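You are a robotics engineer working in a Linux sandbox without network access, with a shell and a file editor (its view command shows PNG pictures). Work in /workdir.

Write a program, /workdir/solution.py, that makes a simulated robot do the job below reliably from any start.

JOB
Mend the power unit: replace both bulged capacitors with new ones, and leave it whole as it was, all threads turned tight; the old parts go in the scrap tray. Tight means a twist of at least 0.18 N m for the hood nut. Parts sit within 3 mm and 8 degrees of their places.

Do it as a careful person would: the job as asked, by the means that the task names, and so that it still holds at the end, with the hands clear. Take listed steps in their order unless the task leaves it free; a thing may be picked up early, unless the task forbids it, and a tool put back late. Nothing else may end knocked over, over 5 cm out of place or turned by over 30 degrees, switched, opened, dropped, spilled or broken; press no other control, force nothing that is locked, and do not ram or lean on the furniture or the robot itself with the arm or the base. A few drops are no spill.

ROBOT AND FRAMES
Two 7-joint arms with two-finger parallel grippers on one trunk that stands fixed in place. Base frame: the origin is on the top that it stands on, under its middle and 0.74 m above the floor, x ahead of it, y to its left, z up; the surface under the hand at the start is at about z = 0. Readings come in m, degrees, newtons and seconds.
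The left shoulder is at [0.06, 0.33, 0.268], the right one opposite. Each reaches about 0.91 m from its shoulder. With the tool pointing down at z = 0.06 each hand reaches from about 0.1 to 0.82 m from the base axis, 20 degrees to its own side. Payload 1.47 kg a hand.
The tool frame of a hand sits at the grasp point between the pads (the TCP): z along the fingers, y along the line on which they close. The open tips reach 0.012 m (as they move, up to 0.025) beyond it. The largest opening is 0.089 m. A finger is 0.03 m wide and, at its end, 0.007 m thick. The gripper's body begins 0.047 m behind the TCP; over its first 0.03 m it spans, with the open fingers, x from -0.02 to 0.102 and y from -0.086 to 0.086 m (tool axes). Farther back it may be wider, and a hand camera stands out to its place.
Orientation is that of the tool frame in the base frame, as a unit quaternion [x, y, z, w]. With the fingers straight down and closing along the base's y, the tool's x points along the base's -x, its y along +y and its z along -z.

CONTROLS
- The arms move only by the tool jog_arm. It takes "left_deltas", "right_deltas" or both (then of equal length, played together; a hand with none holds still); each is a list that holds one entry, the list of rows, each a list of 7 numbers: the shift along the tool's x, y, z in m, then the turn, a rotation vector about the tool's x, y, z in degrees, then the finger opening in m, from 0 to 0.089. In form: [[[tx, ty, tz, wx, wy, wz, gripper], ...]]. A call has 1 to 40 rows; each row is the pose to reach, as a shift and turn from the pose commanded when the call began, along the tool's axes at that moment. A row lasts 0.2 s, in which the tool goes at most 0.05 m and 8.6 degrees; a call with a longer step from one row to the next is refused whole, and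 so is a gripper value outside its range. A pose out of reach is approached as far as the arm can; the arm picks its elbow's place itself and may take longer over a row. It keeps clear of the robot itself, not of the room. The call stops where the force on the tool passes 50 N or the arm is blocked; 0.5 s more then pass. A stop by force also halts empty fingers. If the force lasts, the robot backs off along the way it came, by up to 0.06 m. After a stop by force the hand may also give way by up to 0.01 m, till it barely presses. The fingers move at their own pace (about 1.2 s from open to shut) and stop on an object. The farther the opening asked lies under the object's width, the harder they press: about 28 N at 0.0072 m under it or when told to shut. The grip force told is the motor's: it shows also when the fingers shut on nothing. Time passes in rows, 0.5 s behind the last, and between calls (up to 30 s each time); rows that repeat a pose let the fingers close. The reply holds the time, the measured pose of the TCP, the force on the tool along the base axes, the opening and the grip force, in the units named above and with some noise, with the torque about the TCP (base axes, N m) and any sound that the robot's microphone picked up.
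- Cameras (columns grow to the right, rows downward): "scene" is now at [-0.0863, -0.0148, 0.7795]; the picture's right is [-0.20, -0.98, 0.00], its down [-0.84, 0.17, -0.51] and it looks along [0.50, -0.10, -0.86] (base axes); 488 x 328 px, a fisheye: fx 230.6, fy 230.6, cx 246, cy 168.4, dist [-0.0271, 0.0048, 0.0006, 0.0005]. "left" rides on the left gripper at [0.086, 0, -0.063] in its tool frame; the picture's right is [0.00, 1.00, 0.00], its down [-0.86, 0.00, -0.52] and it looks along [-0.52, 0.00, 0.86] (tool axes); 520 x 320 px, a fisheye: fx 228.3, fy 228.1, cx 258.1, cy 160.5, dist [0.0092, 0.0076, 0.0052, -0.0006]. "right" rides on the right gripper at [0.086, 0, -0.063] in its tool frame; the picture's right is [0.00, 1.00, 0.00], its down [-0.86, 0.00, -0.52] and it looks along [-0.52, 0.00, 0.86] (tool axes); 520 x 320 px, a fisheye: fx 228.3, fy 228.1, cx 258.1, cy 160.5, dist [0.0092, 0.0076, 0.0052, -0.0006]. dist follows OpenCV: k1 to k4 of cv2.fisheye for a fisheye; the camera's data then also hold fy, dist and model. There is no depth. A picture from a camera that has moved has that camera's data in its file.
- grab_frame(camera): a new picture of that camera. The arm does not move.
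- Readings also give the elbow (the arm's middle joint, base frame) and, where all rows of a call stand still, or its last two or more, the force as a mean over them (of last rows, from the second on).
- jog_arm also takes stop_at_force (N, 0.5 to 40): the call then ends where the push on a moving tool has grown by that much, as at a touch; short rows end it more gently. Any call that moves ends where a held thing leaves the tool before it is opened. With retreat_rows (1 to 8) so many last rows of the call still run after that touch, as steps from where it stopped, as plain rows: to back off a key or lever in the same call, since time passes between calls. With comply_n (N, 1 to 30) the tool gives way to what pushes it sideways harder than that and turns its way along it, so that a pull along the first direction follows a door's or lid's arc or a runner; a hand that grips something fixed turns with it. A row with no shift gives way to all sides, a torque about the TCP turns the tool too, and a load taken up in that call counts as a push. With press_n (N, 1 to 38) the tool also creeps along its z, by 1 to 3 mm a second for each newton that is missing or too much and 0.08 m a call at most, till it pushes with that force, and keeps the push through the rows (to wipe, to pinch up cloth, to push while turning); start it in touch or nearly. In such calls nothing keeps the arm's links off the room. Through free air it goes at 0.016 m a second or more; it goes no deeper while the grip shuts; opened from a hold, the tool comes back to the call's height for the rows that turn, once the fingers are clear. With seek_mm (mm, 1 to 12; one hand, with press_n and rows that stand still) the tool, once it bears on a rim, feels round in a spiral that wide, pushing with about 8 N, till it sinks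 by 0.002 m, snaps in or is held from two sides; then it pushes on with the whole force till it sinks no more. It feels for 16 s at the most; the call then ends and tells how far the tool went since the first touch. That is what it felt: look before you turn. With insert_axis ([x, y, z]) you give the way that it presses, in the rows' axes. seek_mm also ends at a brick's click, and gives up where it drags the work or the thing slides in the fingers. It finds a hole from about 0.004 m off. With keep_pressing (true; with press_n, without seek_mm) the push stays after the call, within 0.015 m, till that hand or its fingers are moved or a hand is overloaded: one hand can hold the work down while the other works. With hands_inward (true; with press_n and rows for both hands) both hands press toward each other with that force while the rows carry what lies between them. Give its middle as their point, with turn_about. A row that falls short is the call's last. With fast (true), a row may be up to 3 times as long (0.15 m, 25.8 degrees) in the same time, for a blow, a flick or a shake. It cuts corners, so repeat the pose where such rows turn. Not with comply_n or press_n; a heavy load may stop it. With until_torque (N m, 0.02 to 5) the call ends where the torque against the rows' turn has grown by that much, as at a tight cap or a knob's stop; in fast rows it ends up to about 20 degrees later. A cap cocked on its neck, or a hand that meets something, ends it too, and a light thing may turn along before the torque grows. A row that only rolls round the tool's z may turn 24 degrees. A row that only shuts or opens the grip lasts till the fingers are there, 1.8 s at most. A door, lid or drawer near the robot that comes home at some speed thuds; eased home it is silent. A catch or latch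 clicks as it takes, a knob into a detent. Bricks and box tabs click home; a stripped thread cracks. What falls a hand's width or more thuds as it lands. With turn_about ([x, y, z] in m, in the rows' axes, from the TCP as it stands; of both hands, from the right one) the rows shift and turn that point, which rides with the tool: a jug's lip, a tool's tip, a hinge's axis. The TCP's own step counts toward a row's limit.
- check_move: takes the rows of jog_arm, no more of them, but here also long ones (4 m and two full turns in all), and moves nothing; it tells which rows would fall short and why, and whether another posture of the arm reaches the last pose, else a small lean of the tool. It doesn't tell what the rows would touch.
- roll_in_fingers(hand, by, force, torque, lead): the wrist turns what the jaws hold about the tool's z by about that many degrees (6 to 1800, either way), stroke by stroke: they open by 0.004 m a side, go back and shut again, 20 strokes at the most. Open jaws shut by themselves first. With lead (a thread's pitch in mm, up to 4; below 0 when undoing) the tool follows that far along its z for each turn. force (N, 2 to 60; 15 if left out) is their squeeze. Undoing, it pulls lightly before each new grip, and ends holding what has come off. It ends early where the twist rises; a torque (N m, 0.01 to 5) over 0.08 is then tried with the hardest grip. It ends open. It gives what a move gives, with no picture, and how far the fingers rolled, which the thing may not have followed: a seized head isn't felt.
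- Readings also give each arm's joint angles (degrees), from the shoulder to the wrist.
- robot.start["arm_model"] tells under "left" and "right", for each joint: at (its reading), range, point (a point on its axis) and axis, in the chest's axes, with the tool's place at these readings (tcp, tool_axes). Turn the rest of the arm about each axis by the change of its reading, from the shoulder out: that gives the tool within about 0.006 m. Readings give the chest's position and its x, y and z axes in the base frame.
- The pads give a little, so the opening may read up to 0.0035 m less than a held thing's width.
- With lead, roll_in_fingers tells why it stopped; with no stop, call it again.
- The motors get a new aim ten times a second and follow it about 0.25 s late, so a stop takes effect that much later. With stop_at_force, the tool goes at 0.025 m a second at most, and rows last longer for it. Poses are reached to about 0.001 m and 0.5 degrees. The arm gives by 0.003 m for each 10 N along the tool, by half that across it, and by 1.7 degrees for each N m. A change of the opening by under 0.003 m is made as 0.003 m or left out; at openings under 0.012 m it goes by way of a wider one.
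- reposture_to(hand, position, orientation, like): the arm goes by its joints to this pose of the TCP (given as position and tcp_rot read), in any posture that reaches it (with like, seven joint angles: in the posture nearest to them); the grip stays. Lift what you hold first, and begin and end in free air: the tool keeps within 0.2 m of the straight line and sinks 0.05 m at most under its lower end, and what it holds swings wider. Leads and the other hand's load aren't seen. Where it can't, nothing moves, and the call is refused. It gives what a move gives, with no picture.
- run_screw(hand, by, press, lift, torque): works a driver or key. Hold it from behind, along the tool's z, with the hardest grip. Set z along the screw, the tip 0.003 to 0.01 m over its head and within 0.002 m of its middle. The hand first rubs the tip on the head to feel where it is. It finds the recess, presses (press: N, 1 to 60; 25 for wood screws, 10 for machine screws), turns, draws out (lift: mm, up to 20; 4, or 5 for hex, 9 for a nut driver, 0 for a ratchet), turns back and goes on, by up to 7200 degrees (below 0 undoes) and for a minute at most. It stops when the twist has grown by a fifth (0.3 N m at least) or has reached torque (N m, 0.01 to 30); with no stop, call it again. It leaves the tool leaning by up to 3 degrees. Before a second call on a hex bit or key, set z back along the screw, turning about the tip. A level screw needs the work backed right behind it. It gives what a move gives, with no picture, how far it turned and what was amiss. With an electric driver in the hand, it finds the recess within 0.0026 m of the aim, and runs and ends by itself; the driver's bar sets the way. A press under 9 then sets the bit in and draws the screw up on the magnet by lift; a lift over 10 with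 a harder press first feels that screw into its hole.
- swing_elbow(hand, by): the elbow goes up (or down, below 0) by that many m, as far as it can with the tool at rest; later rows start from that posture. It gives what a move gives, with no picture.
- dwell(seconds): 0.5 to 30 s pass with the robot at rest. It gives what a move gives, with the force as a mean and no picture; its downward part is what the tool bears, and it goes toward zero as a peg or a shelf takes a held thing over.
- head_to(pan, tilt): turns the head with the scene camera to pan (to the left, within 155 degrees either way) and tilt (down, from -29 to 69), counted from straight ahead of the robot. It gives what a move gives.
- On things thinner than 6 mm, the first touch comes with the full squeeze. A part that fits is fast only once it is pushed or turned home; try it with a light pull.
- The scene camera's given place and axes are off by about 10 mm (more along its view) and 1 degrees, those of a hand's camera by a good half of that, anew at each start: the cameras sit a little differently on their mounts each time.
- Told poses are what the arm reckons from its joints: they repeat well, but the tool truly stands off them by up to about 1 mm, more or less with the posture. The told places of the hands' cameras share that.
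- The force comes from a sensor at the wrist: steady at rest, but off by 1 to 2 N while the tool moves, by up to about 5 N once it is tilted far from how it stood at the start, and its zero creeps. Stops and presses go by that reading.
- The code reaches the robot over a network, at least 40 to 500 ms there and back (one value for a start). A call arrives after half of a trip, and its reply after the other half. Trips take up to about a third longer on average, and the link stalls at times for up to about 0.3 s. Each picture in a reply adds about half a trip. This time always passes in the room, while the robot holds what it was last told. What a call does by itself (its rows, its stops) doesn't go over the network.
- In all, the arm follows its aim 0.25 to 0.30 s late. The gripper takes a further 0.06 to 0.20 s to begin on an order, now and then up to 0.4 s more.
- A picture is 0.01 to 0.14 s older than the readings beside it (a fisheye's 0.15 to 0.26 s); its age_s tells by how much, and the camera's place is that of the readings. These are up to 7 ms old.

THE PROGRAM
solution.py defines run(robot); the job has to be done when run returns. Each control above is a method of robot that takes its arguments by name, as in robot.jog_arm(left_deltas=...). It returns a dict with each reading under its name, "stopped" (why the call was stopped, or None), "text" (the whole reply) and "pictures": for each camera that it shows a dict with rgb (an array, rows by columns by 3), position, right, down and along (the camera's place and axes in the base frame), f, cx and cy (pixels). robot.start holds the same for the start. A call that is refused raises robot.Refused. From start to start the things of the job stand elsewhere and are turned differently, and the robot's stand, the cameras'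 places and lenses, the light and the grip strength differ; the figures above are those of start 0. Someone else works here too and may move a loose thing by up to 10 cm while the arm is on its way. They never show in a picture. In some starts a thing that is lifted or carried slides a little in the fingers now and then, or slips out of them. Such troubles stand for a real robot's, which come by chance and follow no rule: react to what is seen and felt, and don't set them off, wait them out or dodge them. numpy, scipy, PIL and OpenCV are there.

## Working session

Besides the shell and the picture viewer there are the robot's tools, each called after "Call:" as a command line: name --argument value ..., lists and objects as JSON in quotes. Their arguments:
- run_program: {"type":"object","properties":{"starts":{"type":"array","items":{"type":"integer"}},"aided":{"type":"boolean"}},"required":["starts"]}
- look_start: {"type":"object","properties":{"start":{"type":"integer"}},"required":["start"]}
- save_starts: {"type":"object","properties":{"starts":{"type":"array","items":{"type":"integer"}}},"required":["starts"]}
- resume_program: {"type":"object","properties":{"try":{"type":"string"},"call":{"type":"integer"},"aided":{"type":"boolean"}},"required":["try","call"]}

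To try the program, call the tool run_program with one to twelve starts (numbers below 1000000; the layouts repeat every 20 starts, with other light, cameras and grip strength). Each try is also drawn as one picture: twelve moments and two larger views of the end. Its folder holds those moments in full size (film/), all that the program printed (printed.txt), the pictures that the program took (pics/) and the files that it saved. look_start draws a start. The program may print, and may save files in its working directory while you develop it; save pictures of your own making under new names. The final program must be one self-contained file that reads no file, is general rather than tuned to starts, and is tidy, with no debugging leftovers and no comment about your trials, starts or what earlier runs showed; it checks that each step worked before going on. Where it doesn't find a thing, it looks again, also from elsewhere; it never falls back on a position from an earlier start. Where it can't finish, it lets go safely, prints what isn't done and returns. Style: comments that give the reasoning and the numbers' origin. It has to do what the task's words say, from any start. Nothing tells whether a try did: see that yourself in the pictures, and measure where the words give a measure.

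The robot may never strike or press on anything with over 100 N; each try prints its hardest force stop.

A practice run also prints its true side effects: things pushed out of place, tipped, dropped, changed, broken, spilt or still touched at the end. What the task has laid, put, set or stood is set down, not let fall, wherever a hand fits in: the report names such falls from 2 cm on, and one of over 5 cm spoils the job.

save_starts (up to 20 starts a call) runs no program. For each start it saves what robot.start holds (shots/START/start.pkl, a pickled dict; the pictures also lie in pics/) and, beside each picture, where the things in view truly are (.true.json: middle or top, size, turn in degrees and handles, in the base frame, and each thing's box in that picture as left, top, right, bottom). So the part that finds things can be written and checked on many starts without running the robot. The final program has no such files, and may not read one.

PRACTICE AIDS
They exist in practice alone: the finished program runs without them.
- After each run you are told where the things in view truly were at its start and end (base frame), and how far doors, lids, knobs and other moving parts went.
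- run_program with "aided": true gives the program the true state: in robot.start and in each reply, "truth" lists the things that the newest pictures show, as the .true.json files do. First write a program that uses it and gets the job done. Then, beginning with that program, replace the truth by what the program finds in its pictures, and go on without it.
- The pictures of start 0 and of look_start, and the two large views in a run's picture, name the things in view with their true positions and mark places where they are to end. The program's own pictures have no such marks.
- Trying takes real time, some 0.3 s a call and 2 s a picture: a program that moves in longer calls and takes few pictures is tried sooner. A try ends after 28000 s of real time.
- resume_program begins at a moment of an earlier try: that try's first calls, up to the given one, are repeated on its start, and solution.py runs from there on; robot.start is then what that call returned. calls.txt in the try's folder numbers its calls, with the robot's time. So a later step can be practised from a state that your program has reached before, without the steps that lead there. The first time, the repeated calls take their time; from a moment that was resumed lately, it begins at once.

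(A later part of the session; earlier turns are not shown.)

```bash
cd /workdir/src; cat s3_arm.py s4_hand.py
```

```text
# ---------------------------------------------------------------------------- moving

class Trouble(Exception):
    """A step did not work; it may be worth another try."""


class Dropped(Trouble):
    """What the fingers held is no longer between them."""


class Moved(Trouble):
    """The unit is not where it was."""


# Where the tool is: at yaw 0 the camera is on the robot's side; a positive lean tips the
# camera's side up.  The yaw is never wrapped, for the wrist cannot turn all the way round.
Stance = namedtuple('Stance', 'p yaw lean', defaults=(0.0,))
SHOULDERS = {'left': np.array([0.06, 0.33, 0.268]), 'right': np.array([0.06, -0.33, 0.268])}
WRIST_RANGE = 150.0              # of the last joint's 175: nearer its end the elbow swings away


def tool_pose(stance):
    return Pose(stance.p, turn('z', stance.yaw) @ turn('y', stance.lean) @ np.diag([-1.0, 1.0, -1.0]))


def raised(stance, by):
    return stance._replace(p=stance.p + [0, 0, by])


def between(a, b, share):
    return Stance(*(u + share * (v - u) for u, v in zip(a, b)))


class Arm:
    """One arm, moved along straight lines between stances."""

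    def __init__(self, robot, side):
        self.robot, self.side = robot, side
        self.shoulder = SHOULDERS[side]
        self.read(robot.start)
        # Yaws are counted so that the wrist is in the middle with the camera away from the shoulder.
        self.aim = self.measured(self.joints[6] + heading(self.pose.p - self.shoulder) + 180)._replace(lean=0.0)
        self.opening = min(self.width, 0.089)
        self.holding = None      # width of the thing in the fingers

    def read(self, reply):
        def reading(name):
            return np.array(reply[f'{self.side}_{name}'], float)

        self.pose = Pose(reading('position'), Rotation.from_quat(reading('tcp_rot')).as_matrix())
        self.force, self.torque = reading('contact_force'), reading('wrist_torque')
        self.width, self.joints = float(reading('gripper_width')), reading('joint angles')
        self.text = reply['text']

    def measured(self, near_yaw):
        R = self.pose.R
        yaw = near_yaw + wrap(heading(R[:, 1]) - 90 - near_yaw)
        return Stance(self.pose.p, yaw, np.degrees(np.arctan2(R[2, 0], -R[2, 2])))

    def middle_yaw(self, point):
        """The yaw at which the left wrist would be in the middle of its range above point."""
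        swing = wrap(heading(point - self.shoulder) - heading(self.aim.p - self.shoulder))
        return self.aim.yaw - self.joints[6] + swing

    def easy_yaw(self, point, yaw, period=360, spread=WRIST_RANGE):
        """The like of yaw that is nearest the middle of the wrist's range, or as near as it goes."""
        middle = self.middle_yaw(point)
        return middle + np.clip(wrap(yaw - middle, period), -spread, spread)

    def deltas(self, rows):
        """jog_arm's argument for (stance, opening) rows."""
        start, table = tool_pose(self.aim), []
        for stance, opening in rows:
            step = start.inverse() @ tool_pose(stance)
            spin = Rotation.from_matrix(step.R).as_rotvec(degrees=True)
            if stance.lean == self.aim.lean == 0:                       # a plain roll may pass 180
                spin = [0, 0, self.aim.yaw - stance.yaw]
            table.append([float(value) for value in (*step.p, *spin, opening)])
        return {f'{self.side}_deltas': [table]}

    def line(self, start, goal, opening, stride=0.045):
        """Rows from start to goal, each within jog_arm's limits."""
        length, yaw, lean = np.linalg.norm(goal.p - start.p), goal.yaw - start.yaw, goal.lean - start.lean
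        rolls = start.lean == goal.lean == 0 and length < 1e-5 * abs(yaw)
        twist = 23.9 if rolls else 8.4
        count = int(np.ceil(max(length / stride, np.hypot(yaw, lean) / twist, 1) - 1e-9))
        return [(between(start, goal, k / count), opening) for k in range(1, count)] + [(goal, opening)]

    def play(self, rows, **options):
        """Runs the rows; returns whether they were stopped on the way."""
        while rows:
            # A turn with a lean is written as one rotation vector, so it has to stay under 180.
            count = next((k for k, (stance, _) in enumerate(rows[:40]) if k and (stance.lean or self.aim.lean)
                          and abs(stance.yaw - self.aim.yaw) + abs(stance.lean - self.aim.lean) > 170), 40)
            batch, rows = rows[:count], rows[count:]
            reply = self.robot.jog_arm(**self.deltas(batch), **options)
            self.read(reply)
            if reply['stopped']:
                path = [(self.aim, self.opening)] + batch
                passed = [(between(a, b, share), opening) for (a, _), (b, opening) in zip(path, path[1:])
                          for share in np.linspace(0, 1, 21)]
                self.aim, self.opening = min(passed, key=lambda row: np.hypot(*self.error(row[0]) * [1000, 1]))
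            else:
                self.aim, self.opening = batch[-1]
            if self.holding and self.opening == 0 and self.width < self.holding - 0.006:
                self.holding = None
                raise Dropped('the part slipped out of the fingers')
            if reply['stopped']:
                return True
        return False

    def error(self, stance):
        """How far the tool is from the stance: (m, degrees)."""
        spin = Rotation.from_matrix(self.pose.R.T @ tool_pose(stance).R).magnitude()
        return np.array([np.linalg.norm(self.pose.p - stance.p), np.degrees(spin)])

    def go(self, *stances, opening=None, exact=False):
        """Through free air by way of the stances.  exact: correct even half a millimetre."""
        opening = self.opening if opening is None else opening
        goal, rows = stances[-1], []
        for start, end in zip((self.aim,) + stances, stances):
            rows += self.line(start, end, opening, 0.03 if self.holding else 0.045)
        if self.play(rows + rows[-1:]):                                 # the last row twice, to come to rest
            raise Trouble('the hand was stopped on its way')
        distance, angle = self.error(goal)
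        if distance > 0.0015 or angle > 0.8:
            self.aim = self.measured(goal.yaw)
            if distance > 0.012 or angle > 5:
                raise Trouble('the hand fell short of its goal')
        elif exact and distance > 0.0005:
            # The joints' play adds to a short move, so only part of the error is made up.
            self.aim = goal._replace(p=goal.p + 0.6 * (self.pose.p - goal.p))
        else:
            return
        self.play(self.line(self.aim, goal, opening) + [(goal, opening)])

    def feel(self, goal, force, stride=0.005):
        """Slowly to the goal; returns whether a push of that force ended the move first."""
        return self.play(self.line(self.aim, goal, self.opening, stride), stop_at_force=force)

    def descend(self, goal, exact=False):
        """Down to where the way should be free, slowly enough to stop if it is not."""
        if self.feel(goal, 8):
            raise Trouble('something is in the way')
        if exact:
            self.go(goal, exact=True)

    def lift(self, z):
        """Straight up; returns whether the load is caught.  A pull of 13 N would tip the unit."""
        goal = self.aim._replace(p=at_height(self.aim.p, z))
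        caught = self.feel(goal, 10 + np.clip(self.force[2], 0, 20))    # a push that is left eases first
        if not caught and self.error(goal)[0] > 0.0015:
            self.go(goal)
        return caught

    def press(self, force, seconds, **options):
        """Pushes along the tool with a steady force."""
        self.play([(self.aim, self.opening)] * round(seconds / 0.2), press_n=force, **options)
        self.aim = self.measured(self.aim.yaw)._replace(lean=self.aim.lean)

    def fingers(self, opening):
        self.holding = None
        self.play([(self.aim, opening)])

    def straighten(self):
        """Puts the elbow back on top, the tool ending where it is; it may stray by some cm."""
        swing = heading(self.aim.p - self.shoulder)
        orientation = Rotation.from_matrix(tool_pose(self.aim).R).as_quat().tolist()
        joints = [-float(swing), 0, 0, 135, 0, 55, float(wrap(self.aim.yaw - swing - 180))]
        try:
            self.read(self.robot.reposture_to(hand=self.side, position=self.aim.p.tolist(), orientation=orientation, like=joints))
        except self.robot.Refused:
            print('the elbow stays as it is')

    def reaches(self, *stances):
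        """Whether the arm can go by way of the stances without falling short."""
        rows = [(between(start, end, share), self.opening)
                for start, end in zip((self.aim,) + stances, stances) for share in (0.25, 0.5, 0.75, 1)]
        return 'every row is in reach' in self.robot.check_move(**self.deltas(rows))['text']


# ---------------------------------------------------------------------------- room for the hand

# Something in the way, as an upright block: its level pose (with the height of its top) and its
# half size, to which a radius may be added all round.
Block = namedtuple('Block', 'top half_x half_y radius', defaults=(0.0,))

# What stands on the circuit board: x, y and height of the top, then the size of its block.
FIXTURES = [(0.0455, -0.045, 0.051, 0.0075, 0.035),                     # heat sink
            (0.043, 0.055, 0.051, 0.008, 0.020), (0.042, 0.054, 0.044, 0.012, 0.014),       # transformer
            (-0.046, 0.010, 0.038, 0, 0, 0.004), (-0.046, -0.080, 0.038, 0, 0, 0.004),      # small parts
            (-0.046, -0.022, 0.030, 0.004, 0.010), *[(0, y, STUD_Z, 0, 0, 0.005) for y in STUDS]]
CAP_BODY = np.vstack([circle(CAP_R, z, count=16) for z in (-CAP_H / 2, 0, CAP_H / 2)])
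CAP_HULL = np.vstack([CAP_BODY, circle(0.005, -CAP_H / 2 - PIN_H, count=6)])


@lru_cache(maxsize=None)
def gripper_points(opening):
    """Points on the fingers, between them and on the gripper's body, in the tool frame."""
    points = []
    for up in (0, 0.005, 0.010, 0.015, 0.025, 0.035, 0.045, 0.06):     # above the fingertips
        points += [[x, y, REACH_OF_TIPS - up] for x in np.linspace(-0.015, 0.015, 7)
                   for y in np.linspace(-1, 1, 15) * (opening / 2 + finger_thickness(up))]
    wide = 0.0415 + opening / 2                                         # 0.086 when fully open
    points += [[x, y, -0.047] for x in np.linspace(-0.02, 0.102, 14) for y in np.linspace(-wide, wide, 14)]
    # Further back: the camera on one side, the motor's round housing on the other.
    points += [[x, y, z] for x in (0.11, -0.04) for y in np.linspace(-0.04, 0.04, 9) for z in (-0.077, -0.11, -0.15)]
    return np.array(points)


def clearance(points, blocks):
    """The least distance of the points from the blocks; below zero if one is inside."""
    least = np.inf
    for block in blocks:
        local = block.top.local(points)
        out = np.abs(local[:, :2]) - [block.half_x, block.half_y]
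        beside = np.hypot(*np.maximum(out, 0).T) + np.minimum(out.max(1), 0) - block.radius
        least = min(least, np.maximum(beside, local[:, 2]).min())
    return least


def over(point, blocks, margin):
    return bool(clearance(np.array([at_height(point, 0)]), blocks) < margin)


def cap_block(cap):
    """A capacitor with its pins, standing or lying."""
    flat = np.hypot(*cap.R[:2, 2])
    middle = cap([0, 0, -PIN_H / 2])
    top = cap.p[2] + abs(cap.R[2, 2]) * CAP_H / 2 + flat * CAP_R
    return Block(level(middle, top, heading(cap.R[:, 2])), max(CAP_R, flat * (CAP_H + PIN_H) / 2), CAP_R)


def tray_blocks(tray):
    return [Block(tray @ Pose([side * 0.046, 0, 0]), 0.002, 0.065) for side in (-1, 1)] + \
           [Block(tray @ Pose([0, side * 0.063, 0]), 0.048, 0.002) for side in (-1, 1)]


def unit_blocks(unit, sockets):
    """The open unit: its base first, then what stands on it, with capacitors in those sockets."""
    sizes = [(0, 0, BOARD_Z - 0.002, 0.069, 0.122), *FIXTURES, *[(0, y, BOARD_Z + CAP_H, 0, 0, CAP_R) for y in sockets]]
    return [Block(unit @ Pose(size[:3]), *size[3:]) for size in sizes]


def hood_blocks(hood):
    return [Block(hood, 0.063, 0.114), Block(hood @ Pose([0, 0, 0.020]), 0.008, 0.035)]


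def bar_blocks(bar):
    return [Block(bar, 0.008, 0.107)]


def nut_blocks(nut):
    return [Block(Pose(nut.p + [0, 0, NUT_R * np.hypot(*nut.R[:2, 2])]), 0, 0, NUT_R)]


def holder_blocks(holder):
    return [Block(holder, 0.018, 0.053)]


def leaflet_blocks(site):
    """It leans back by 34 degrees: three steps."""
    return [Block(site @ Pose([LEAFLET_X + back + 0.1, 0, top]), 0.1, 0.2) for back, top in ((0, 0.07), (0.045, 0.14), (0.09, 0.28))]


def stance_for(held, point, yaw, lean=None):
    """The stance at that yaw which has a held part's origin at point; without a lean, upright."""
    if lean is None:
        lean = np.degrees(np.arctan2(held.R[0, 2], -held.R[2, 2]))
        lean = lean if abs(lean) > 0.7 else 0.0
    return Stance(point - tool_pose(Stance(np.zeros(3), yaw, lean))(held.p), yaw, lean)


def yaw_in_hand(held):
    """By how much the upright part's yaw exceeds the tool's."""
    return (tool_pose(stance_for(held, np.zeros(3), 0.0)) @ held).yaw


def resting_height(cap):
    """Of a capacitor's middle over its lowest point."""
    return -(CAP_HULL @ cap.R[2]).min()


# Openings for a capacitor's 25 mm, with the hand's offset to one side: the more play the better.
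CAP_OPENINGS = ((0.037, 0), (0.034, 0.0025), (0.034, -0.0025), (0.029, 0))


def side_grasps(cap, yaw, lean, shifts):
    """(stance, opening) pairs that take a lying capacitor across its body, the roomiest first.

    The lowest corner of the fingertips stays 1.5 mm above what the capacitor lies on."""
    tool = tool_pose(Stance(np.zeros(3), yaw, lean)).R
    floor = cap.p[2] - CAP_R * np.hypot(*cap.R[:2, 2]) - abs(cap.R[2, 2]) * CAP_H / 2
    lowest = floor + 0.0015 - REACH_OF_TIPS * tool[2, 2] + 0.015 * abs(tool[2, 0])
    for opening, aside in CAP_OPENINGS:
        for shift in shifts:
            middle = cap([0, 0, shift]) + aside * tool[:, 1]
            depth = max((middle[2] - lowest) / tool[2, 2], 0.013)
            yield Stance(middle - depth * tool[:, 2], yaw, lean), opening


def any_grasps(cap, square):
    """The like for a capacitor in any pose, even by one end or somewhat off the square yaw.

    The pads must cover 12 mm of its length; the more they do and the squarer, the better."""
    rings = cap(np.array([circle(CAP_R, z, count=16) for z in np.linspace(-CAP_H / 2, CAP_H / 2, 21)]))
    holds = []
    for yaw in square + np.array([0, 8, -8, 16, -16, 30, -30, 45, -45, 65, -65, 90]):
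        for along in np.linspace(-0.024, 0.024, 9):
            for tips in np.linspace(-0.010, 0.010, 5):                  # over its middle
                tool = tool_pose(Stance(cap.p + turn('z', yaw) @ [along, 0, tips + REACH_OF_TIPS], yaw))
                x, y, z = tool.local(rings).T
                pinched = np.count_nonzero((np.abs(x.mean(0)) < 0.015) & (z.mean(0) < REACH_OF_TIPS - 0.003))
                if pinched >= 6:
                    across = y[(np.abs(x) < 0.017) & (z < REACH_OF_TIPS)]
                    width, middle = np.ptp(across), tool([0, (across.max() + across.min()) / 2, 0])
                    holds.append((2000 * width + 100 * abs(along) - pinched, width, Stance(middle, yaw), tool.R[:, 1]))
    holds.sort(key=lambda hold: hold[0])
    return [(stance._replace(p=stance.p + aside * side), opening) for opening, aside in CAP_OPENINGS
            for _, width, stance, side in holds if width < min(opening - 2 * abs(aside) - 0.002, 2 * CAP_R + 0.006)]


def room_for(stance, opening, blocks):
    """Round the hand; more than 3 mm is no better."""
    return min(clearance(tool_pose(stance)(gripper_points(opening)), blocks), 0.003)


def roomiest(grasps, blocks):
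    """The first of the grasps with the most room: (room, stance, opening)."""
    best = -np.inf, None, None
    for stance, opening in grasps:
        room = room_for(stance, opening, blocks)
        if room > best[0]:
            best = room, stance, opening
        if room == 0.003:
            break
    return best


class BoardMap:
    """What one view shows of the circuit board, by square millimetres.

    strange is 1 where something grey hides it, and 0 where a known part or a finger does.  Where
    it is orange it is only slightly below 0, since a leak's stain has the same colour."""

    def __init__(self, view, unit, parts):
        self.unit, self.eye = unit, unit.local(view.eye.p)
        x, y = np.meshgrid(np.arange(-56, 57) / 1000, np.arange(-106, 107) / 1000)
        board = unit(np.dstack([x, y, 0 * x + BOARD_Z]))
        bare = view.shows(board).astype(np.float32)
        for part in parts:
            top = part.top(np.vstack([circle(part.radius + 0.001, 0, count=12) + corner
                                      for corner in rectangle(part.half_x, part.half_y, 0)]))
            bare *= 1 - self.hidden_by(np.vstack([top, top * [1, 1, 0] + [0, 0, BOARD_Z]]))
        red, _, blue = cv2.split(cv2.GaussianBlur(view.colours(board), (0, 0), 0.7))
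        warmth = (red - blue) / (red + blue + 10)
        grey = np.clip(4 - 6 * warmth / np.percentile(warmth, 70), 0, 1).astype(np.float32)
        grey = cv2.morphologyEx(grey * bare, cv2.MORPH_OPEN, np.ones((2, 2)))
        self.strange = 1.2 * grey - 0.2 * bare

    def cells(self, points):
        """Where on the board the points appear."""
        rays = self.unit.local(points) - self.eye
        return np.float32((self.eye + rays * (BOARD_Z - self.eye[2]) / rays[..., 2:])[..., :2] * 1000 + [56, 106])

    def hidden_by(self, points):
        mask = np.zeros((213, 113), np.uint8)
        cv2.fillConvexPoly(mask, np.rint(cv2.convexHull(self.cells(points)) * 16).astype(np.int32), 255, cv2.LINE_AA, 4)
        return mask / np.float32(255)


def stray_cap(views, unit, blocks):
    """The pose, clear of the unit's blocks, in which a capacitor hides most of what is strange.

    Also returns how much that is, in square millimetres a view."""
    maps = [BoardMap(view, unit, blocks[1:]) for view in views]
    spots = unit(np.concatenate([lattice(0.064, 0.114) + [0, 0, BOARD_Z + z] for z in (0.0125, 0.02, 0.028, 0.038)]))
    votes = sum(cv2.remap(cv2.GaussianBlur(m.strange, (0, 0), 8), m.cells(spots), None, cv2.INTER_LINEAR) for m in maps)
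    middle = spots.reshape(-1, 3)[votes.argmax()]

    def pose(x):
        return Pose(middle + x[:3] / 1000, turn('z', 3 * x[3]) @ turn('y', 3 * x[4]))

    def cost(x):
        # It tends to lie low, and the parts' blocks are up to 3 mm too generous.
        hull = pose(x)(CAP_HULL)
        overlap = max(BOARD_Z - hull[:, 2].min(), -0.003 - clearance(hull, blocks[1:]), 0)
        height = hull[:, 2].mean() - BOARD_Z - CAP_R
        return 5e4 * overlap + 3e3 * height - np.mean([(m.hidden_by(hull) * m.strange).sum() for m in maps])

    def descend(x):
        simplex = x + np.vstack([np.zeros(5), 4 * np.eye(5)])
        return minimize(cost, x, method='Nelder-Mead', options={'initial_simplex': simplex, 'xatol': 0.3, 'fatol': 2})

    starts = [np.array([0, 0, 0, yaw / 3, tilt / 3]) for yaw in range(0, 360, 30) for tilt in (20, 45, 70, 90, 135)]
    best = descend(min(map(descend, sorted(starts, key=cost)[:8]), key=lambda result: result.fun).x)
    return pose(best.x), -best.fun
```

```bash
cd /workdir/src; sed -n 1,560p s5_job.py
```

```text
# ---------------------------------------------------------------------------- the job

# A part that is looked for.  height: of its top over what it lies on; step: between the yaws
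# that a search tries.  If it comes off the unit, also blocks: the room it takes; seat: its top's
# pose there; above: of the grasp point over its top; width: between the shut fingers; opening: of
# the fingers as they come down round it; rest: where it waits, on the free left of the mat; room:
# half size needed there; asides: of the grasp point towards the camera, the usual one first (with
# which the picture takes in the bar's near end).
Part = namedtuple('Part', 'name shape height step blocks seat above width opening rest room asides', defaults=[None] * 7 + [[0]])
NUTS = [Part(name, NUT, NUT_H, 180, nut_blocks, Pose([0, stud, HOOD_Z + NUT_H]), 0.0145, 2 * NUT_R, 0.040, (x, 0.296), (0.022, 0.022))
        for name, stud, x in zip(('left nut', 'right nut'), STUDS, (-0.055, 0.045))]
HOOD_PART = Part('hood', HOOD, HOOD_H, 3, hood_blocks, Pose([0, 0, HOOD_Z]), 0.028, 0.016, 0.040, (-0.005, 0.205), (0.066, 0.117))
BAR_PART = Part('clamp bar', BAR, BAR_H, 2, bar_blocks, Pose([0, 0, BAR_Z]), 0.0187, 0.016, 0.032, (-0.005, 0.336), (0.016, 0.11),
                (0.018, 0, 0.035, -0.018, 0.05, -0.035, -0.05, 0.07, -0.07))
TRAY_PART = Part('tray', TRAY, TRAY_Z - MAT_Z, 5)
HOLDER_PART = Part('holder', HOLDER, HOLDER_Z - MAT_Z, 5)

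TRAVEL_Z = 0.135                 # keeps the fingertips 13 mm over the handle, the highest thing
THREAD = 0.006                   # length over which a nut engages
SEATED = 0.0025                  # a load this near its seat's height is home
STROKE = 270.0                   # of the wrist, when it turns a nut
TIGHT = 0.24                     # N m read at the wrist: the 0.18 asked for, and thrice the reading's noise
LEANING_YAWS = (150, 135, 120, 105)          # leaning far, the hand must point away from the trunk
CAP_ABOVE = 0.022                # grasp point over a standing capacitor's middle
# With its stripe up, to either side, or down.  The stripe's edge is easily taken for the body's,
# so each group is searched by itself.
LYING_GROUPS = [[lying(towards, roll) for towards in range(0, 180, 10) for roll in rolls]
                for rolls in ((0, 25, -25), (50, 72, 95), (-50, -72, -95), (180,))]
STANDING_TURNS = [turn('z', yaw) for yaw in range(0, 360, 15)]
UPENDED_TURNS = [R @ turn('x', 180) for R in STANDING_TURNS]


def stands(part):
    """On either end."""
    return abs(part.R[2, 2]) > 0.7


def upright(part):
    return part.R[2, 2] > 0.7


class Job:
    def __init__(self, robot):
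        self.robot, self.arm = robot, Arm(robot, 'left')
        self.told_mount = self.arm.pose.inverse() @ camera_pose(robot.start['pictures']['left'])
        self.mount, self.offset = self.told_mount, Pose()
        self.unit = None         # level pose at table height; y runs along the row of sockets
        self.site = None         # where the unit first stood; the mat and the leaflet go by this
        self.hood_seat = HOOD_PART.seat                                 # in the unit's frame
        self.filled, self.bulged = set(SOCKETS), []
        self.tray = self.holder = None
        self.scrapped = 0.0      # share of the tray's floor that was covered at the last count
        self.loose = {}          # last known pose of each part that is off its seat, by name
        self.load = self.held = None                                    # name, and pose in the tool's frame
        self.haven = None        # (point, yaw) where the load can be put back
        self.moves = []          # (place, move) of what has been tried on a loose capacitor

    # ------------------------------------------------------------------------ looking

    def view_of(self, picture):
        tool = self.offset.inverse() @ camera_pose(picture) @ self.told_mount.inverse()
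        return View(picture, tool, self.mount, self.arm.width)

    def look(self):
        return self.view_of(self.robot.grab_frame(camera='left')['pictures']['left'])

    def travel(self, goal, opening=None, over=TRAVEL_Z, exact=False):
        """Up, across at a safe height, and down to the goal."""
        here, route = self.arm.aim, []
        if here.p[2] < over - 0.002:
            route.append(here._replace(p=at_height(here.p, over)))
        across = [at_height(end.p, max(over, end.p[2])) for end in (here, goal)]
        if self.site and apart(*across) > 0.12:
            # A turning hand needs 0.07 m of room in front of the leaflet.
            for end, stance in zip(across, (here, goal)):
                if self.site.local(end)[0] > LEAFLET_X - 0.07:
                    route.append(stance._replace(p=self.site([0.05, *self.site.local(end)[1:]])))
        route.append(goal._replace(p=across[1]))
        if goal.p[2] > over - 0.012:
            self.arm.go(*route, goal, opening=opening, exact=exact)
        else:
            self.arm.go(*route, opening=opening)
            self.arm.descend(goal, exact)

    def look_at(self, point, yaw=None, z=TRAVEL_Z, size=0.0):
        """A picture with the point nearly under the camera, clear of the fingers and their shade.

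        The picture ends just behind the camera, so a thing of some size is put further forward."""
        yaw = self.side_yaw(point) if yaw is None else yaw
        height = z + 0.063 - point[2]
        ahead = turn('z', yaw) @ [0.086 - max(0.22 * height, size - 0.2 * height), 0, 0]
        self.travel(Stance(self.within_reach(at_height(point, z) + ahead), yaw))
        return self.look()

    def side_yaw(self, point):
        """Camera towards the robot's right, as for all work in the unit, or as near that as it goes."""
        return self.arm.easy_yaw(point, self.site.yaw + 90, spread=120)

    def within_reach(self, point):
        """The nearest place where the left hand can point down, clear of leaflet and right arm."""
        x, y, z = self.site.local(point)
        if x > 0.08 and abs(y) < 0.33:
            point = self.site([0.08, y, z])
        for shoulder, least, most in ((SHOULDERS['right'], 0.18, np.inf), (SHOULDERS['left'], 0.23, 0.68)):
            out = (point - shoulder) * [1, 1, 0]
            point = point + out * (np.clip(np.linalg.norm(out), least, most) / np.linalg.norm(out) - 1)
        return point

    def places_round(self, near):
        """Where to look for a thing that is not just where it was expected, the nearest first."""
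        grid = [self.site([x, y, near[2]]) for x in (-0.02, -0.16) for y in np.arange(-0.45, 0.46, 0.15)]
        places = [near + self.site.R @ [0, y, 0] for y in (0, -0.1, 0.1)] + sorted(grid, key=lambda p: apart(p, near))
        return [place for place in places if apart(self.within_reach(place), place) < 0.1]

    def over_unit(self, point, margin=0.006):
        return np.all(np.abs(self.unit.local(point)[:2]) < np.add([0.069, 0.122], margin))

    def in_tray(self, point):
        return np.all(np.abs(self.tray.local(point)[:2]) < [0.046, 0.063])

    def floors(self, point, margin):
        """Heights that a thing within margin of the point can rest on."""
        x, y, _ = self.site.local(point)
        heights = [MAT_Z] + [0.0] * int(x < -0.19 + margin or abs(y) > 0.36 - margin)
        if self.over_unit(point, margin):
            heights += [BOARD_Z, BOARD_Z + CAP_H] if HOOD_PART.name in self.loose else [HOOD_Z]
        elif HOOD_PART.name in self.loose and over(point, hood_blocks(self.loose[HOOD_PART.name]), margin):
            heights += [MAT_Z + HOOD_H]
        return heights

    def at_rest(self, part, pose):
        """Where a part that was let go ends up.  Beside the unit it lies flat, or a nut on its rim.

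        The hand's height is not to be trusted for that: the part may have slid in the fingers."""
        if self.over_unit(pose.p):
            return pose
        floor = min(self.floors(pose.p, 0), key=lambda z: abs(z + part.height - pose.p[2]))
        return Pose(at_height(pose.p, floor + part.height), turn('z', pose.yaw) if stands(pose) else lying(heading(pose.R[:, 2])))

    def known_pose(self, part):
        return self.loose.get(part.name) or self.unit @ part.seat

    def locate(self, part, expected):
        """Finds a part where it is expected, else round there; returns its pose and a close view.

        Other things may match by up to 0.7, so the search goes on till a clear find or to its end."""
        twins = [self.known_pose(nut) for nut in NUTS if part.shape is NUT and nut is not part]

        def wanted(match, quality):
            return match.quality > quality and all(apart(match.pose.p, twin.p) > 0.02 for twin in twins)

        def close_look(guess):
            view = self.look_at(guess.p, z=max(TRAVEL_Z, guess.p[2] + 0.09), size=part.shape.size)
            match = refine(view, part.shape, guess)
            if match.quality < 0.85:                                    # it may lie askew on something
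                match = preferring(match, fit([view], part.shape, match.pose, rise=0.01, tilt=8))
            self.note('locate', part.name, match.quality, match.pose.p * 1000, match.pose.yaw, match.pose.R[:, 2])
            return match, view

        finds = [close_look(self.at_rest(part, expected))]
        turns = [turn('z', yaw) for yaw in range(0, 180, part.step)]
        turns += [lying(towards) for towards in range(0, 360, 15) if part.shape is NUT]
        for place in [] if wanted(finds[0][0], 0.7 if stands(expected) else 0.62) else self.places_round(expected.p):
            view = self.look_at(place, z=0.18, size=0.08)
            guesses = [fit([view], part.shape, match.pose, tilt=0 if stands(match.pose) else 5) for floor in self.floors(place, 0.15)
                       for match in scan(view, part.shape, at_height(place, floor + part.height), 0.15, turns)[:3]]
            for guess in sorted((match for match in guesses if wanted(match, 0.5)), key=lambda match: -match.quality)[:2]:
                if not any(wanted(match, 0.75) or np.linalg.norm(match.pose.p - guess.pose.p) < 0.004 for match, _ in finds):
                    finds.append(close_look(guess.pose))
            if any(wanted(match, 0.75) for match, _ in finds):
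                break
        finds = [(match, view) for match, view in finds if wanted(match, 0.62)]
        if not finds:
            raise Trouble(f'the {part.name} is not to be found')
        (pose, _, _), view = max(finds, key=lambda find: find[0].quality)
        return pose @ Pose(R=turn('z', 180 * round(wrap(expected.yaw - pose.yaw) / 180))), view

    def locate_tray(self):
        """The first guess, here and for the holder, is its usual place on the mat."""
        pose, view = self.locate(TRAY_PART, self.tray or self.site @ Pose([0, -0.28, TRAY_Z]))
        self.tray = level(pose.p, pose.p[2], pose.yaw)
        return view

    def locate_holder(self):
        pose, view = self.locate(HOLDER_PART, self.holder or self.site @ Pose([-0.08, -0.225, HOLDER_Z]))
        self.holder = level(pose.p, min(self.floors(pose.p, 0.02), key=lambda z: abs(z + HOLDER_PART.height - pose.p[2]))
                            + HOLDER_PART.height, pose.yaw)
        return view

    def blocks(self, taken=None):
        """All that is known to stand in the hand's way, but for the part that is or will be taken."""
        blocks = unit_blocks(self.unit, self.filled) + leaflet_blocks(self.site)
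        blocks += (tray_blocks(self.tray) if self.tray else []) + (holder_blocks(self.holder) if self.holder else [])
        return blocks + [block for part in (*NUTS, HOOD_PART, BAR_PART) if part.name not in (taken, self.load)
                         for block in part.blocks(self.known_pose(part))]

    def note(self, *words):
        pass

    # ------------------------------------------------------------------------ the unit

    def find_unit(self):
        """Finds the hood, and from it both the unit and the true seat of the camera."""
        turns = [turn('z', yaw) for yaw in range(-90, 90, 3)]
        for y in (0.12, 0.28, -0.04):
            self.travel(Stance(np.array([0.36, y, 0.27]), 180.0))
            view = self.look()
            # Uncalibrated, the camera's height is off by enough to matter to the vents' spacing.
            rough = [scan(view, HOOD, np.array([0.37, y, HOOD_Z + rise]), 0.16, turns)[0] for rise in np.linspace(-0.02, 0.02, 5)]
            match = best_of(fit([view], HOOD, guess.pose, rise=0.02, tilt=3) for guess in rough)
            self.note('hood', match.quality, match.pose.p * 1000, match.pose.yaw)
            if match.quality > 0.75:                                    # vents one step out match by 0.65
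                break
        else:
            raise Trouble('the unit is not to be found')
        hood = level(match.pose.p, HOOD_Z, wrap(match.pose.yaw, 180))
        pictures, tools = [], []
        for x, y, yaw in ((0, 0, 255), (-0.03, 0.05, 180), (-0.03, -0.05, 180), (-0.04, 0, 90), (0.04, 0, 90)):
            self.travel(Stance(hood([x, y, 0.095]), hood.yaw + yaw))
            pictures.append(self.look().lens)
            tools.append(self.arm.pose)
        self.told_mount, self.offset = told_seat(tools, [camera_pose(picture) for picture in pictures])
        mount, hood, misfit = calibrate([self.view_of(picture) for picture in pictures], self.told_mount, hood)
        self.note('told', self.told_mount.p * 1000, self.offset.p * 1000)
        self.note('calibrated', misfit, hood.p * 1000, hood.yaw, (mount.p - self.mount.p) * 1000)
        if misfit > 0.7:                                                # pixels; 0.2 to 0.4 is usual
            raise Trouble('the views of the hood do not agree')
        self.mount = mount
        self.unit = self.site = level(hood.p, 0, hood.yaw)

    def unit_face(self):
        """What shows of the unit just now, and where that is in the unit's frame."""
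        return (BASE, Pose([0, 0, BASE_Z])) if HOOD_PART.name in self.loose else (HOOD, self.hood_seat)

    def sight_unit(self):
        """Measures the unit anew, wherever within 0.12 m it now stands."""
        shape, seat = self.unit_face()
        for rise in (0.13, 0.17, 0.13):
            face = self.unit @ seat
            view = self.look_at(face.p, 90 + self.unit.yaw, face.p[2] + rise, shape.size)
            match = refine(view, shape, face)
            self.note('sight', match.quality, (match.pose.p - face.p) * 1000, match.pose.yaw - face.yaw)
            if match.quality < 0.6:
                turns = [face.R @ turn('z', yaw) for yaw in range(-45, 46, 3)]
                match = best_of(fit([view], shape, guess.pose) for guess in search(view, shape, face.p, 0.12, turns))
            if match.quality > 0.45:
                self.unit = match.pose @ seat.inverse()
                if match.quality > 0.55 and apart(match.pose.p, face.p) < 0.015:
                    return
        raise Trouble('the unit is not where it was')

    def check_unit(self, view):
        """Makes sure from a close view that the unit has not been moved, and follows a small shift."""
< truncated lines 254-286 >
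...-0.002, 0.009, 0.002))
        match = preferring(shifted, slid) if apart(shifted.pose.p, was.p) < 0.0015 else preferring(slid, shifted)
        self.note('held', shifted.quality, (now := view.tool.inverse() @ shifted.pose).p * 1000, yaw_in_hand(now), 'was', self.held.p * 1000, yaw_in_hand(self.held),
                  'free', slid.quality, (free := view.tool.inverse() @ slid.pose).p * 1000, free.R[:2, 2] * 57.3, 'SLID' * (match is slid))
        if match.quality < (0.55 if shape is HOOD else 0.4):            # vents one step out still half match
            raise Trouble(f'the {self.load} does not sit in the fingers as it should')
        self.held = view.tool.inverse() @ match.pose

    def grip_yaws(self, part, pose):
        """Across a long part; round a flat nut, any way."""
        arm = self.arm
        if part.shape is not NUT:
            return [arm.easy_yaw(pose.p, pose.yaw + 90, 180)]
        if stands(pose):
            return [arm.easy_yaw(pose.p, self.side_yaw(pose.p) + more) for more in (0, 90, -90, 180, 45, -45)]
        yaw = heading(pose.R[:, 2]) + 180                               # so that a lean will bring its top up
        return [arm.easy_yaw(pose.p, yaw, 360 if abs(wrap(yaw - arm.middle_yaw(pose.p))) < WRIST_RANGE else 180)]

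    def pick(self, part, pose, view):
        """Takes hold of a located part from above, where the fingers have room."""
        def grasp(pose, yaw, aside):
            along = pose.R[:, 1] * np.sign(pose.R[:, 1] @ turn('z', yaw)[:, 0])
            return Stance(pose.p - aside * along + [0, 0, part.above], yaw)

        asides = part.asides if part.name in self.loose else part.asides[:1]
        yaw, aside = max(((yaw, aside) for yaw in self.grip_yaws(part, pose) for aside in asides),
                         key=lambda way: room_for(grasp(pose, *way), part.opening, self.blocks(part.name)))
        self.travel(raised(grasp(pose, yaw, aside), 0.04), part.opening)
        close = self.look()
        match = preferring(fit([view, close], part.shape, pose), triangulate([view, close], part.shape, pose))
        self.note('pick', part.name, match.quality, match.pose.p * 1000, match.pose.yaw, match.pose.R[:, 2], aside)
        # Someone may have moved it since the last picture.
        if fit([close], part.shape, match.pose).quality < 0.4 or match.quality < 0.5:
            raise Trouble(f'the {part.name} is no longer where it was seen')
        stance = grasp(match.pose, yaw if part.shape is NUT else yaw + wrap(match.pose.yaw - pose.yaw), aside)
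        self.arm.descend(raised(stance, 0.025), exact=True)
        self.grip(part.name, match.pose, stance, part.width)
        self.note('gripped', self.held.p * 1000)

    def lower(self, stance, depth=0.004):
        """Lowers the load till it rests, at most depth under the stance; returns how much too high."""
        self.arm.feel(raised(stance, -depth), 3.5, stride=0.002)
        return self.arm.pose.p[2] - stance.p[2]

    def release(self, opening, rise=0.05):
        """Opens the fingers and lifts them clear; returns where the load was left."""
        pose = self.arm.pose @ self.held
        self.load = None
        self.arm.fingers(opening)
        self.arm.go(raised(self.arm.aim, rise))
        return pose

    def lean_down(self, stances, blocks, opening):
        """Sets the load down at the first of the stances that the hand has room and reach for."""
        arm = self.arm
        for stance in stances:
            route = [Stance(at_height(stance.p, TRAVEL_Z), stance.yaw), raised(stance, 0.07)]
            if room_for(stance, opening, blocks) > 0.001 and arm.reaches(*route, stance):
                self.travel(route[0])
                arm.go(route[1])
                arm.descend(raised(stance, 0.012), exact=True)
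                self.lower(stance)
                self.note('stood', stance.yaw, arm.pose.p[2] - stance.p[2], arm.force)
                pose = self.release(opening, 0.07)
                arm.go(route[0])
                return pose
        raise Trouble(f'there is no room to set the {self.load} down')

    def let_go(self):
        """After trouble: sets the load down, where it came from if it can, and lifts the hand clear."""
        arm = self.arm

        def carry_back():
            if arm.holding and self.haven and not arm.lift(max(arm.aim.p[2] + 0.005, 0.185)):
                self.travel(raised(stance_for(self.held, *self.haven), 0.014), over=0.185)

        def set_down():
            if arm.holding:
                arm.feel(arm.aim._replace(p=at_height(arm.aim.p, 0.02)), 4, stride=0.003)

        def open_and_rise():
            if self.load:
                self.loose[self.load], self.load = arm.pose @ self.held, None
            if arm.opening == 0:
                arm.fingers(min(arm.width + 0.010, 0.089))
            if arm.aim.p[2] < TRAVEL_Z:
                arm.go(arm.aim._replace(p=at_height(arm.aim.p, TRAVEL_Z)))
            if arm.aim.lean:
                arm.go(arm.aim._replace(lean=0.0))

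        for stage in (carry_back, set_down, open_and_rise):
            try:
                stage()
            except (Trouble, self.robot.Refused) as trouble:
                print(f'letting go: {trouble}')

    def free_spot(self, wish, half_x, half_y):
        """The bare place nearest to wish (a level pose on the mat) with room for a rectangle."""
        steps = sorted(((x, y) for x in np.arange(-0.09, 0.061, 0.015) for y in np.arange(-0.09, 0.091, 0.015)),
                       key=lambda step: np.hypot(*step))
        for yaw in (90, 180):
            view = self.look_at(wish.p, self.site.yaw + yaw, 0.22)
            for x, y in steps:
                spot = Pose(wish.p + self.site.R @ [x, y, 0], wish.R)
                if apart(self.within_reach(spot.p), spot.p) < 0.001 and plain(view, spot, half_x, half_y) \
                        and clearance(spot(rectangle(half_x, half_y, 0)), self.blocks()) > 0:
                    return spot
        raise Trouble('there is no room to lay a part down')

    # ------------------------------------------------------------------------ nuts, hood and bar

    def seated(self, part, pose):
        """A nut counts as soon as it is on its stud."""
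        offset = self.unit.local(pose.p) - part.seat.p
        if part.shape is NUT:
            return np.hypot(*offset[:2]) < 0.005
        return np.linalg.norm(offset) < 0.003 and abs(wrap(pose.yaw - self.unit.yaw, 180)) < 2

    def take_off(self, part):
        """Moves a part from the unit to a bare place on the mat, turned across the unit's row."""
        arm = self.arm
        rest = self.site @ level(part.rest, MAT_Z, 90)
        if part.name in self.loose:
            # It fell.  It may stay if it lies flat beside the unit; a nut, out of the hood's way.
            pose = self.loose[part.name] = self.locate(part, self.loose[part.name])[0]
            if not self.over_unit(pose.p) and pose.p[2] < MAT_Z + part.height + 0.004 \
                    and (part.shape is not NUT or apart(pose.p, rest.p) < 0.03):
                return
        spot = self.free_spot(rest, *part.room)
        pose = self.known_pose(part)
        if part.shape is NUT and self.seated(part, pose):
            self.unscrew(part)
        else:
            self.pick(part, *self.locate(part, pose))
        clear = STUD_Z + 0.004 + part.height + part.above
        if arm.lift(max(clear, arm.aim.p[2] + 0.005)):
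            raise Trouble(f'the {part.name} does not come off')
        if part.shape is NUT:                                           # whichever way up it is
            stance = Stance(spot.p + [0, 0, part.height + part.above], self.side_yaw(spot.p), arm.aim.lean)
        else:
            stance = stance_for(self.held, spot.p + [0, 0, part.height], arm.easy_yaw(spot.p, spot.yaw - yaw_in_hand(self.held)))
        self.travel(raised(stance, 0.014), over=max(TRAVEL_Z, clear + 0.01))
        self.lower(stance, MAT_Z + 0.004)
        self.note('laid', part.name, arm.pose.p[2] - stance.p[2])
        self.loose[part.name] = self.release(part.opening)

    def seat_stance(self, shape, seat):
        """Where the hand is when its load sits on the seat, which is given in the unit's frame."""
        goal = self.unit @ seat
        yaw = self.side_yaw(goal.p) if shape is NUT else self.arm.easy_yaw(goal.p, goal.yaw - yaw_in_hand(self.held))
        return stance_for(self.held, goal.p, yaw)

    def mate(self, shape, seat, entry, force):
        """Brings the load down on pins or studs, aiming by a new picture at each try.

        entry: how far above its seat it first meets them; force: what may be used on it."""
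        arm = self.arm
        for _ in range(4):
            arm.go(raised(self.seat_stance(shape, seat), entry + 0.006))
            view = self.look()
            self.recheck(shape, view)
            if shape is not HOOD:                                       # the hood hides the unit
                self.check_unit(view)
            stance = self.seat_stance(shape, seat)
            arm.go(raised(stance, entry + 0.003), exact=True)
            if self.push_home(stance, entry, force):
                return
            if arm.lift(stance.p[2] + entry + 0.006):
                break
        raise Trouble(f'the {self.load} does not go in')

    def push_home(self, stance, entry, force):
        """Down till the load is stopped; then a yielding push lets chamfers guide it.

        If it does not sink even so, it bears on a rim, and feels round for the hole."""
        arm = self.arm
        touch = self.lower(stance)
        self.note('touch', (arm.pose.p - stance.p) * 1000, arm.force)
        home = SEATED + max(touch - entry, 0)                           # an early touch: it hangs lower than was thought
        for first in (True, False):
            left = arm.pose.p[2] - stance.p[2]
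            if left > home and (first or left < touch - 0.005):
                arm.press(force, 2.0, comply_n=1)
                self.note('pushed', (arm.pose.p - stance.p) * 1000, arm.force)
            elif left > home:
                arm.press(force, 0.4, seek_mm=3)
                self.note('sought', (arm.pose.p - stance.p) * 1000, arm.force)
        return arm.pose.p[2] - stance.p[2] < home

    def upside_down(self):
        """Whether the flat nut in the fingers has its collar up."""
        view = self.look()
        collar = collar_shows(view, fit([view], NUT, view.tool @ self.held).pose)
        self.note('collar', collar)
        return collar > 1.3                                             # 0.4 to 0.8 without, 2.5 with

    def tip_over(self, nut):
        """Turns the held nut by nearly a quarter, from its face to its rim or from there upright.

        At a lean of 72 degrees and 22 mm up, the fingertips and the motor just clear the mat."""
        arm = self.arm
        if stands(arm.pose @ self.held):                                # 72 degrees would not do: start from -10
            pose = self.loose[nut.name] = self.release(nut.opening, 0.025)
            stance = Stance(pose.p + turn('z', arm.aim.yaw) @ [-0.005, 0, 0.0185], arm.aim.yaw, -10.0)
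            arm.go(raised(stance, 0.025), exact=True)
            self.grip(nut.name, pose @ Pose([0, 0, -DISC_H], turn('x', 180)), stance, nut.width)
        arm.go(arm.aim._replace(p=at_height(arm.aim.p, TRAVEL_Z)))
        spot = self.free_spot(self.site @ level([-0.03, 0.21], MAT_Z, 0), 0.04, 0.04)   # the hood has left it
        stances = [stance_for(self.held, spot.p, arm.easy_yaw(spot.p, yaw), 72.0) for yaw in (90, 75, 105, 60, 120, 135, 150)]
        stances = [stance._replace(p=at_height(stance.p, MAT_Z + 0.022)) for stance in stances]
        self.loose[nut.name] = self.lean_down(stances, self.blocks(), 0.036)

    def take_upright(self, part):
        """Picks a loose part up, the right way up; returns False if it is on its seat already."""
        for _ in range(7):
            pose, view = self.locate(part, self.loose[part.name])
            self.loose[part.name] = pose
            if self.seated(part, pose):
                return False
            self.pick(part, pose, view)
            if part.shape is not NUT or stands(pose) and not self.upside_down():
                self.haven = pose.p, self.arm.aim.yaw
                return True
            self.tip_over(part)
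        raise Trouble(f'the {part.name} cannot be turned upright')

    def put_back(self, part):
        """Sets a part on the studs again, the same way round as it was."""
        if part.shape is not NUT and self.over_unit(self.loose[part.name].p):
            if self.is_back(part):
                return
            self.take_off(part)
        self.sight_unit()
        if self.take_upright(part):
            # A loose nut comes to rest on the start of the thread.
            seat = part.seat @ Pose([0, 0, THREAD * (part.shape is NUT)])
            entry = STUD_Z + part.height - seat.p[2]
            above = raised(self.seat_stance(part.shape, seat), entry + 0.014)
            self.travel(above, over=max(above.p[2], TRAVEL_Z + 0.005))
            self.mate(part.shape, seat, entry, 6)
            self.loose[part.name] = self.release(part.opening, 0.04)
        if not self.is_back(part):
            raise Trouble(f'the {part.name} is not in its place')

    def is_back(self, part):
        """Looks where the part is; if on its seat, it no longer counts as loose."""
        pose, _ = self.locate(part, self.loose[part.name])
        self.note('back', part.name, (self.unit.local(pose.p) - part.seat.p) * 1000, wrap(pose.yaw - self.unit.yaw, 180))
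        self.loose[part.name] = pose
        if not self.seated(part, pose):
            return False
        del self.loose[part.name]
        if part is HOOD_PART:
            self.hood_seat = self.unit.inverse() @ level(pose.p, HOOD_Z, self.unit.yaw + wrap(pose.yaw - self.unit.yaw, 180))
        return True

    def straddle(self, nut):
        """Brings the open fingers down round the nut on its stud; returns the grasp point."""
        arm = self.arm
        above = self.unit(nut.seat.p) + [0, 0, 0.045]
        self.travel(Stance(above, self.side_yaw(above)), nut.opening)
        self.check_unit(self.look())
        stance = Stance(self.unit(nut.seat.p) + [0, 0, nut.above], arm.aim.yaw)
        arm.go(raised(stance, 0.024), exact=True)
        if arm.feel(stance, 7):
            raise Trouble('the fingers met something on the way down')
        return stance.p

    def wind_up(self, point, way):
        """Rows that open, roll back and shut on the nut, and the stance where the stroke ends.

        way is 1 to undo and -1 to do up; the stroke follows the thread's lead."""
        arm = self.arm
        start = Stance(point, arm.middle_yaw(point) - way * STROKE / 2)
        end = Stance(point + [0, 0, way * STROKE / 360 * PITCH], start.yaw + way * STROKE)
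```

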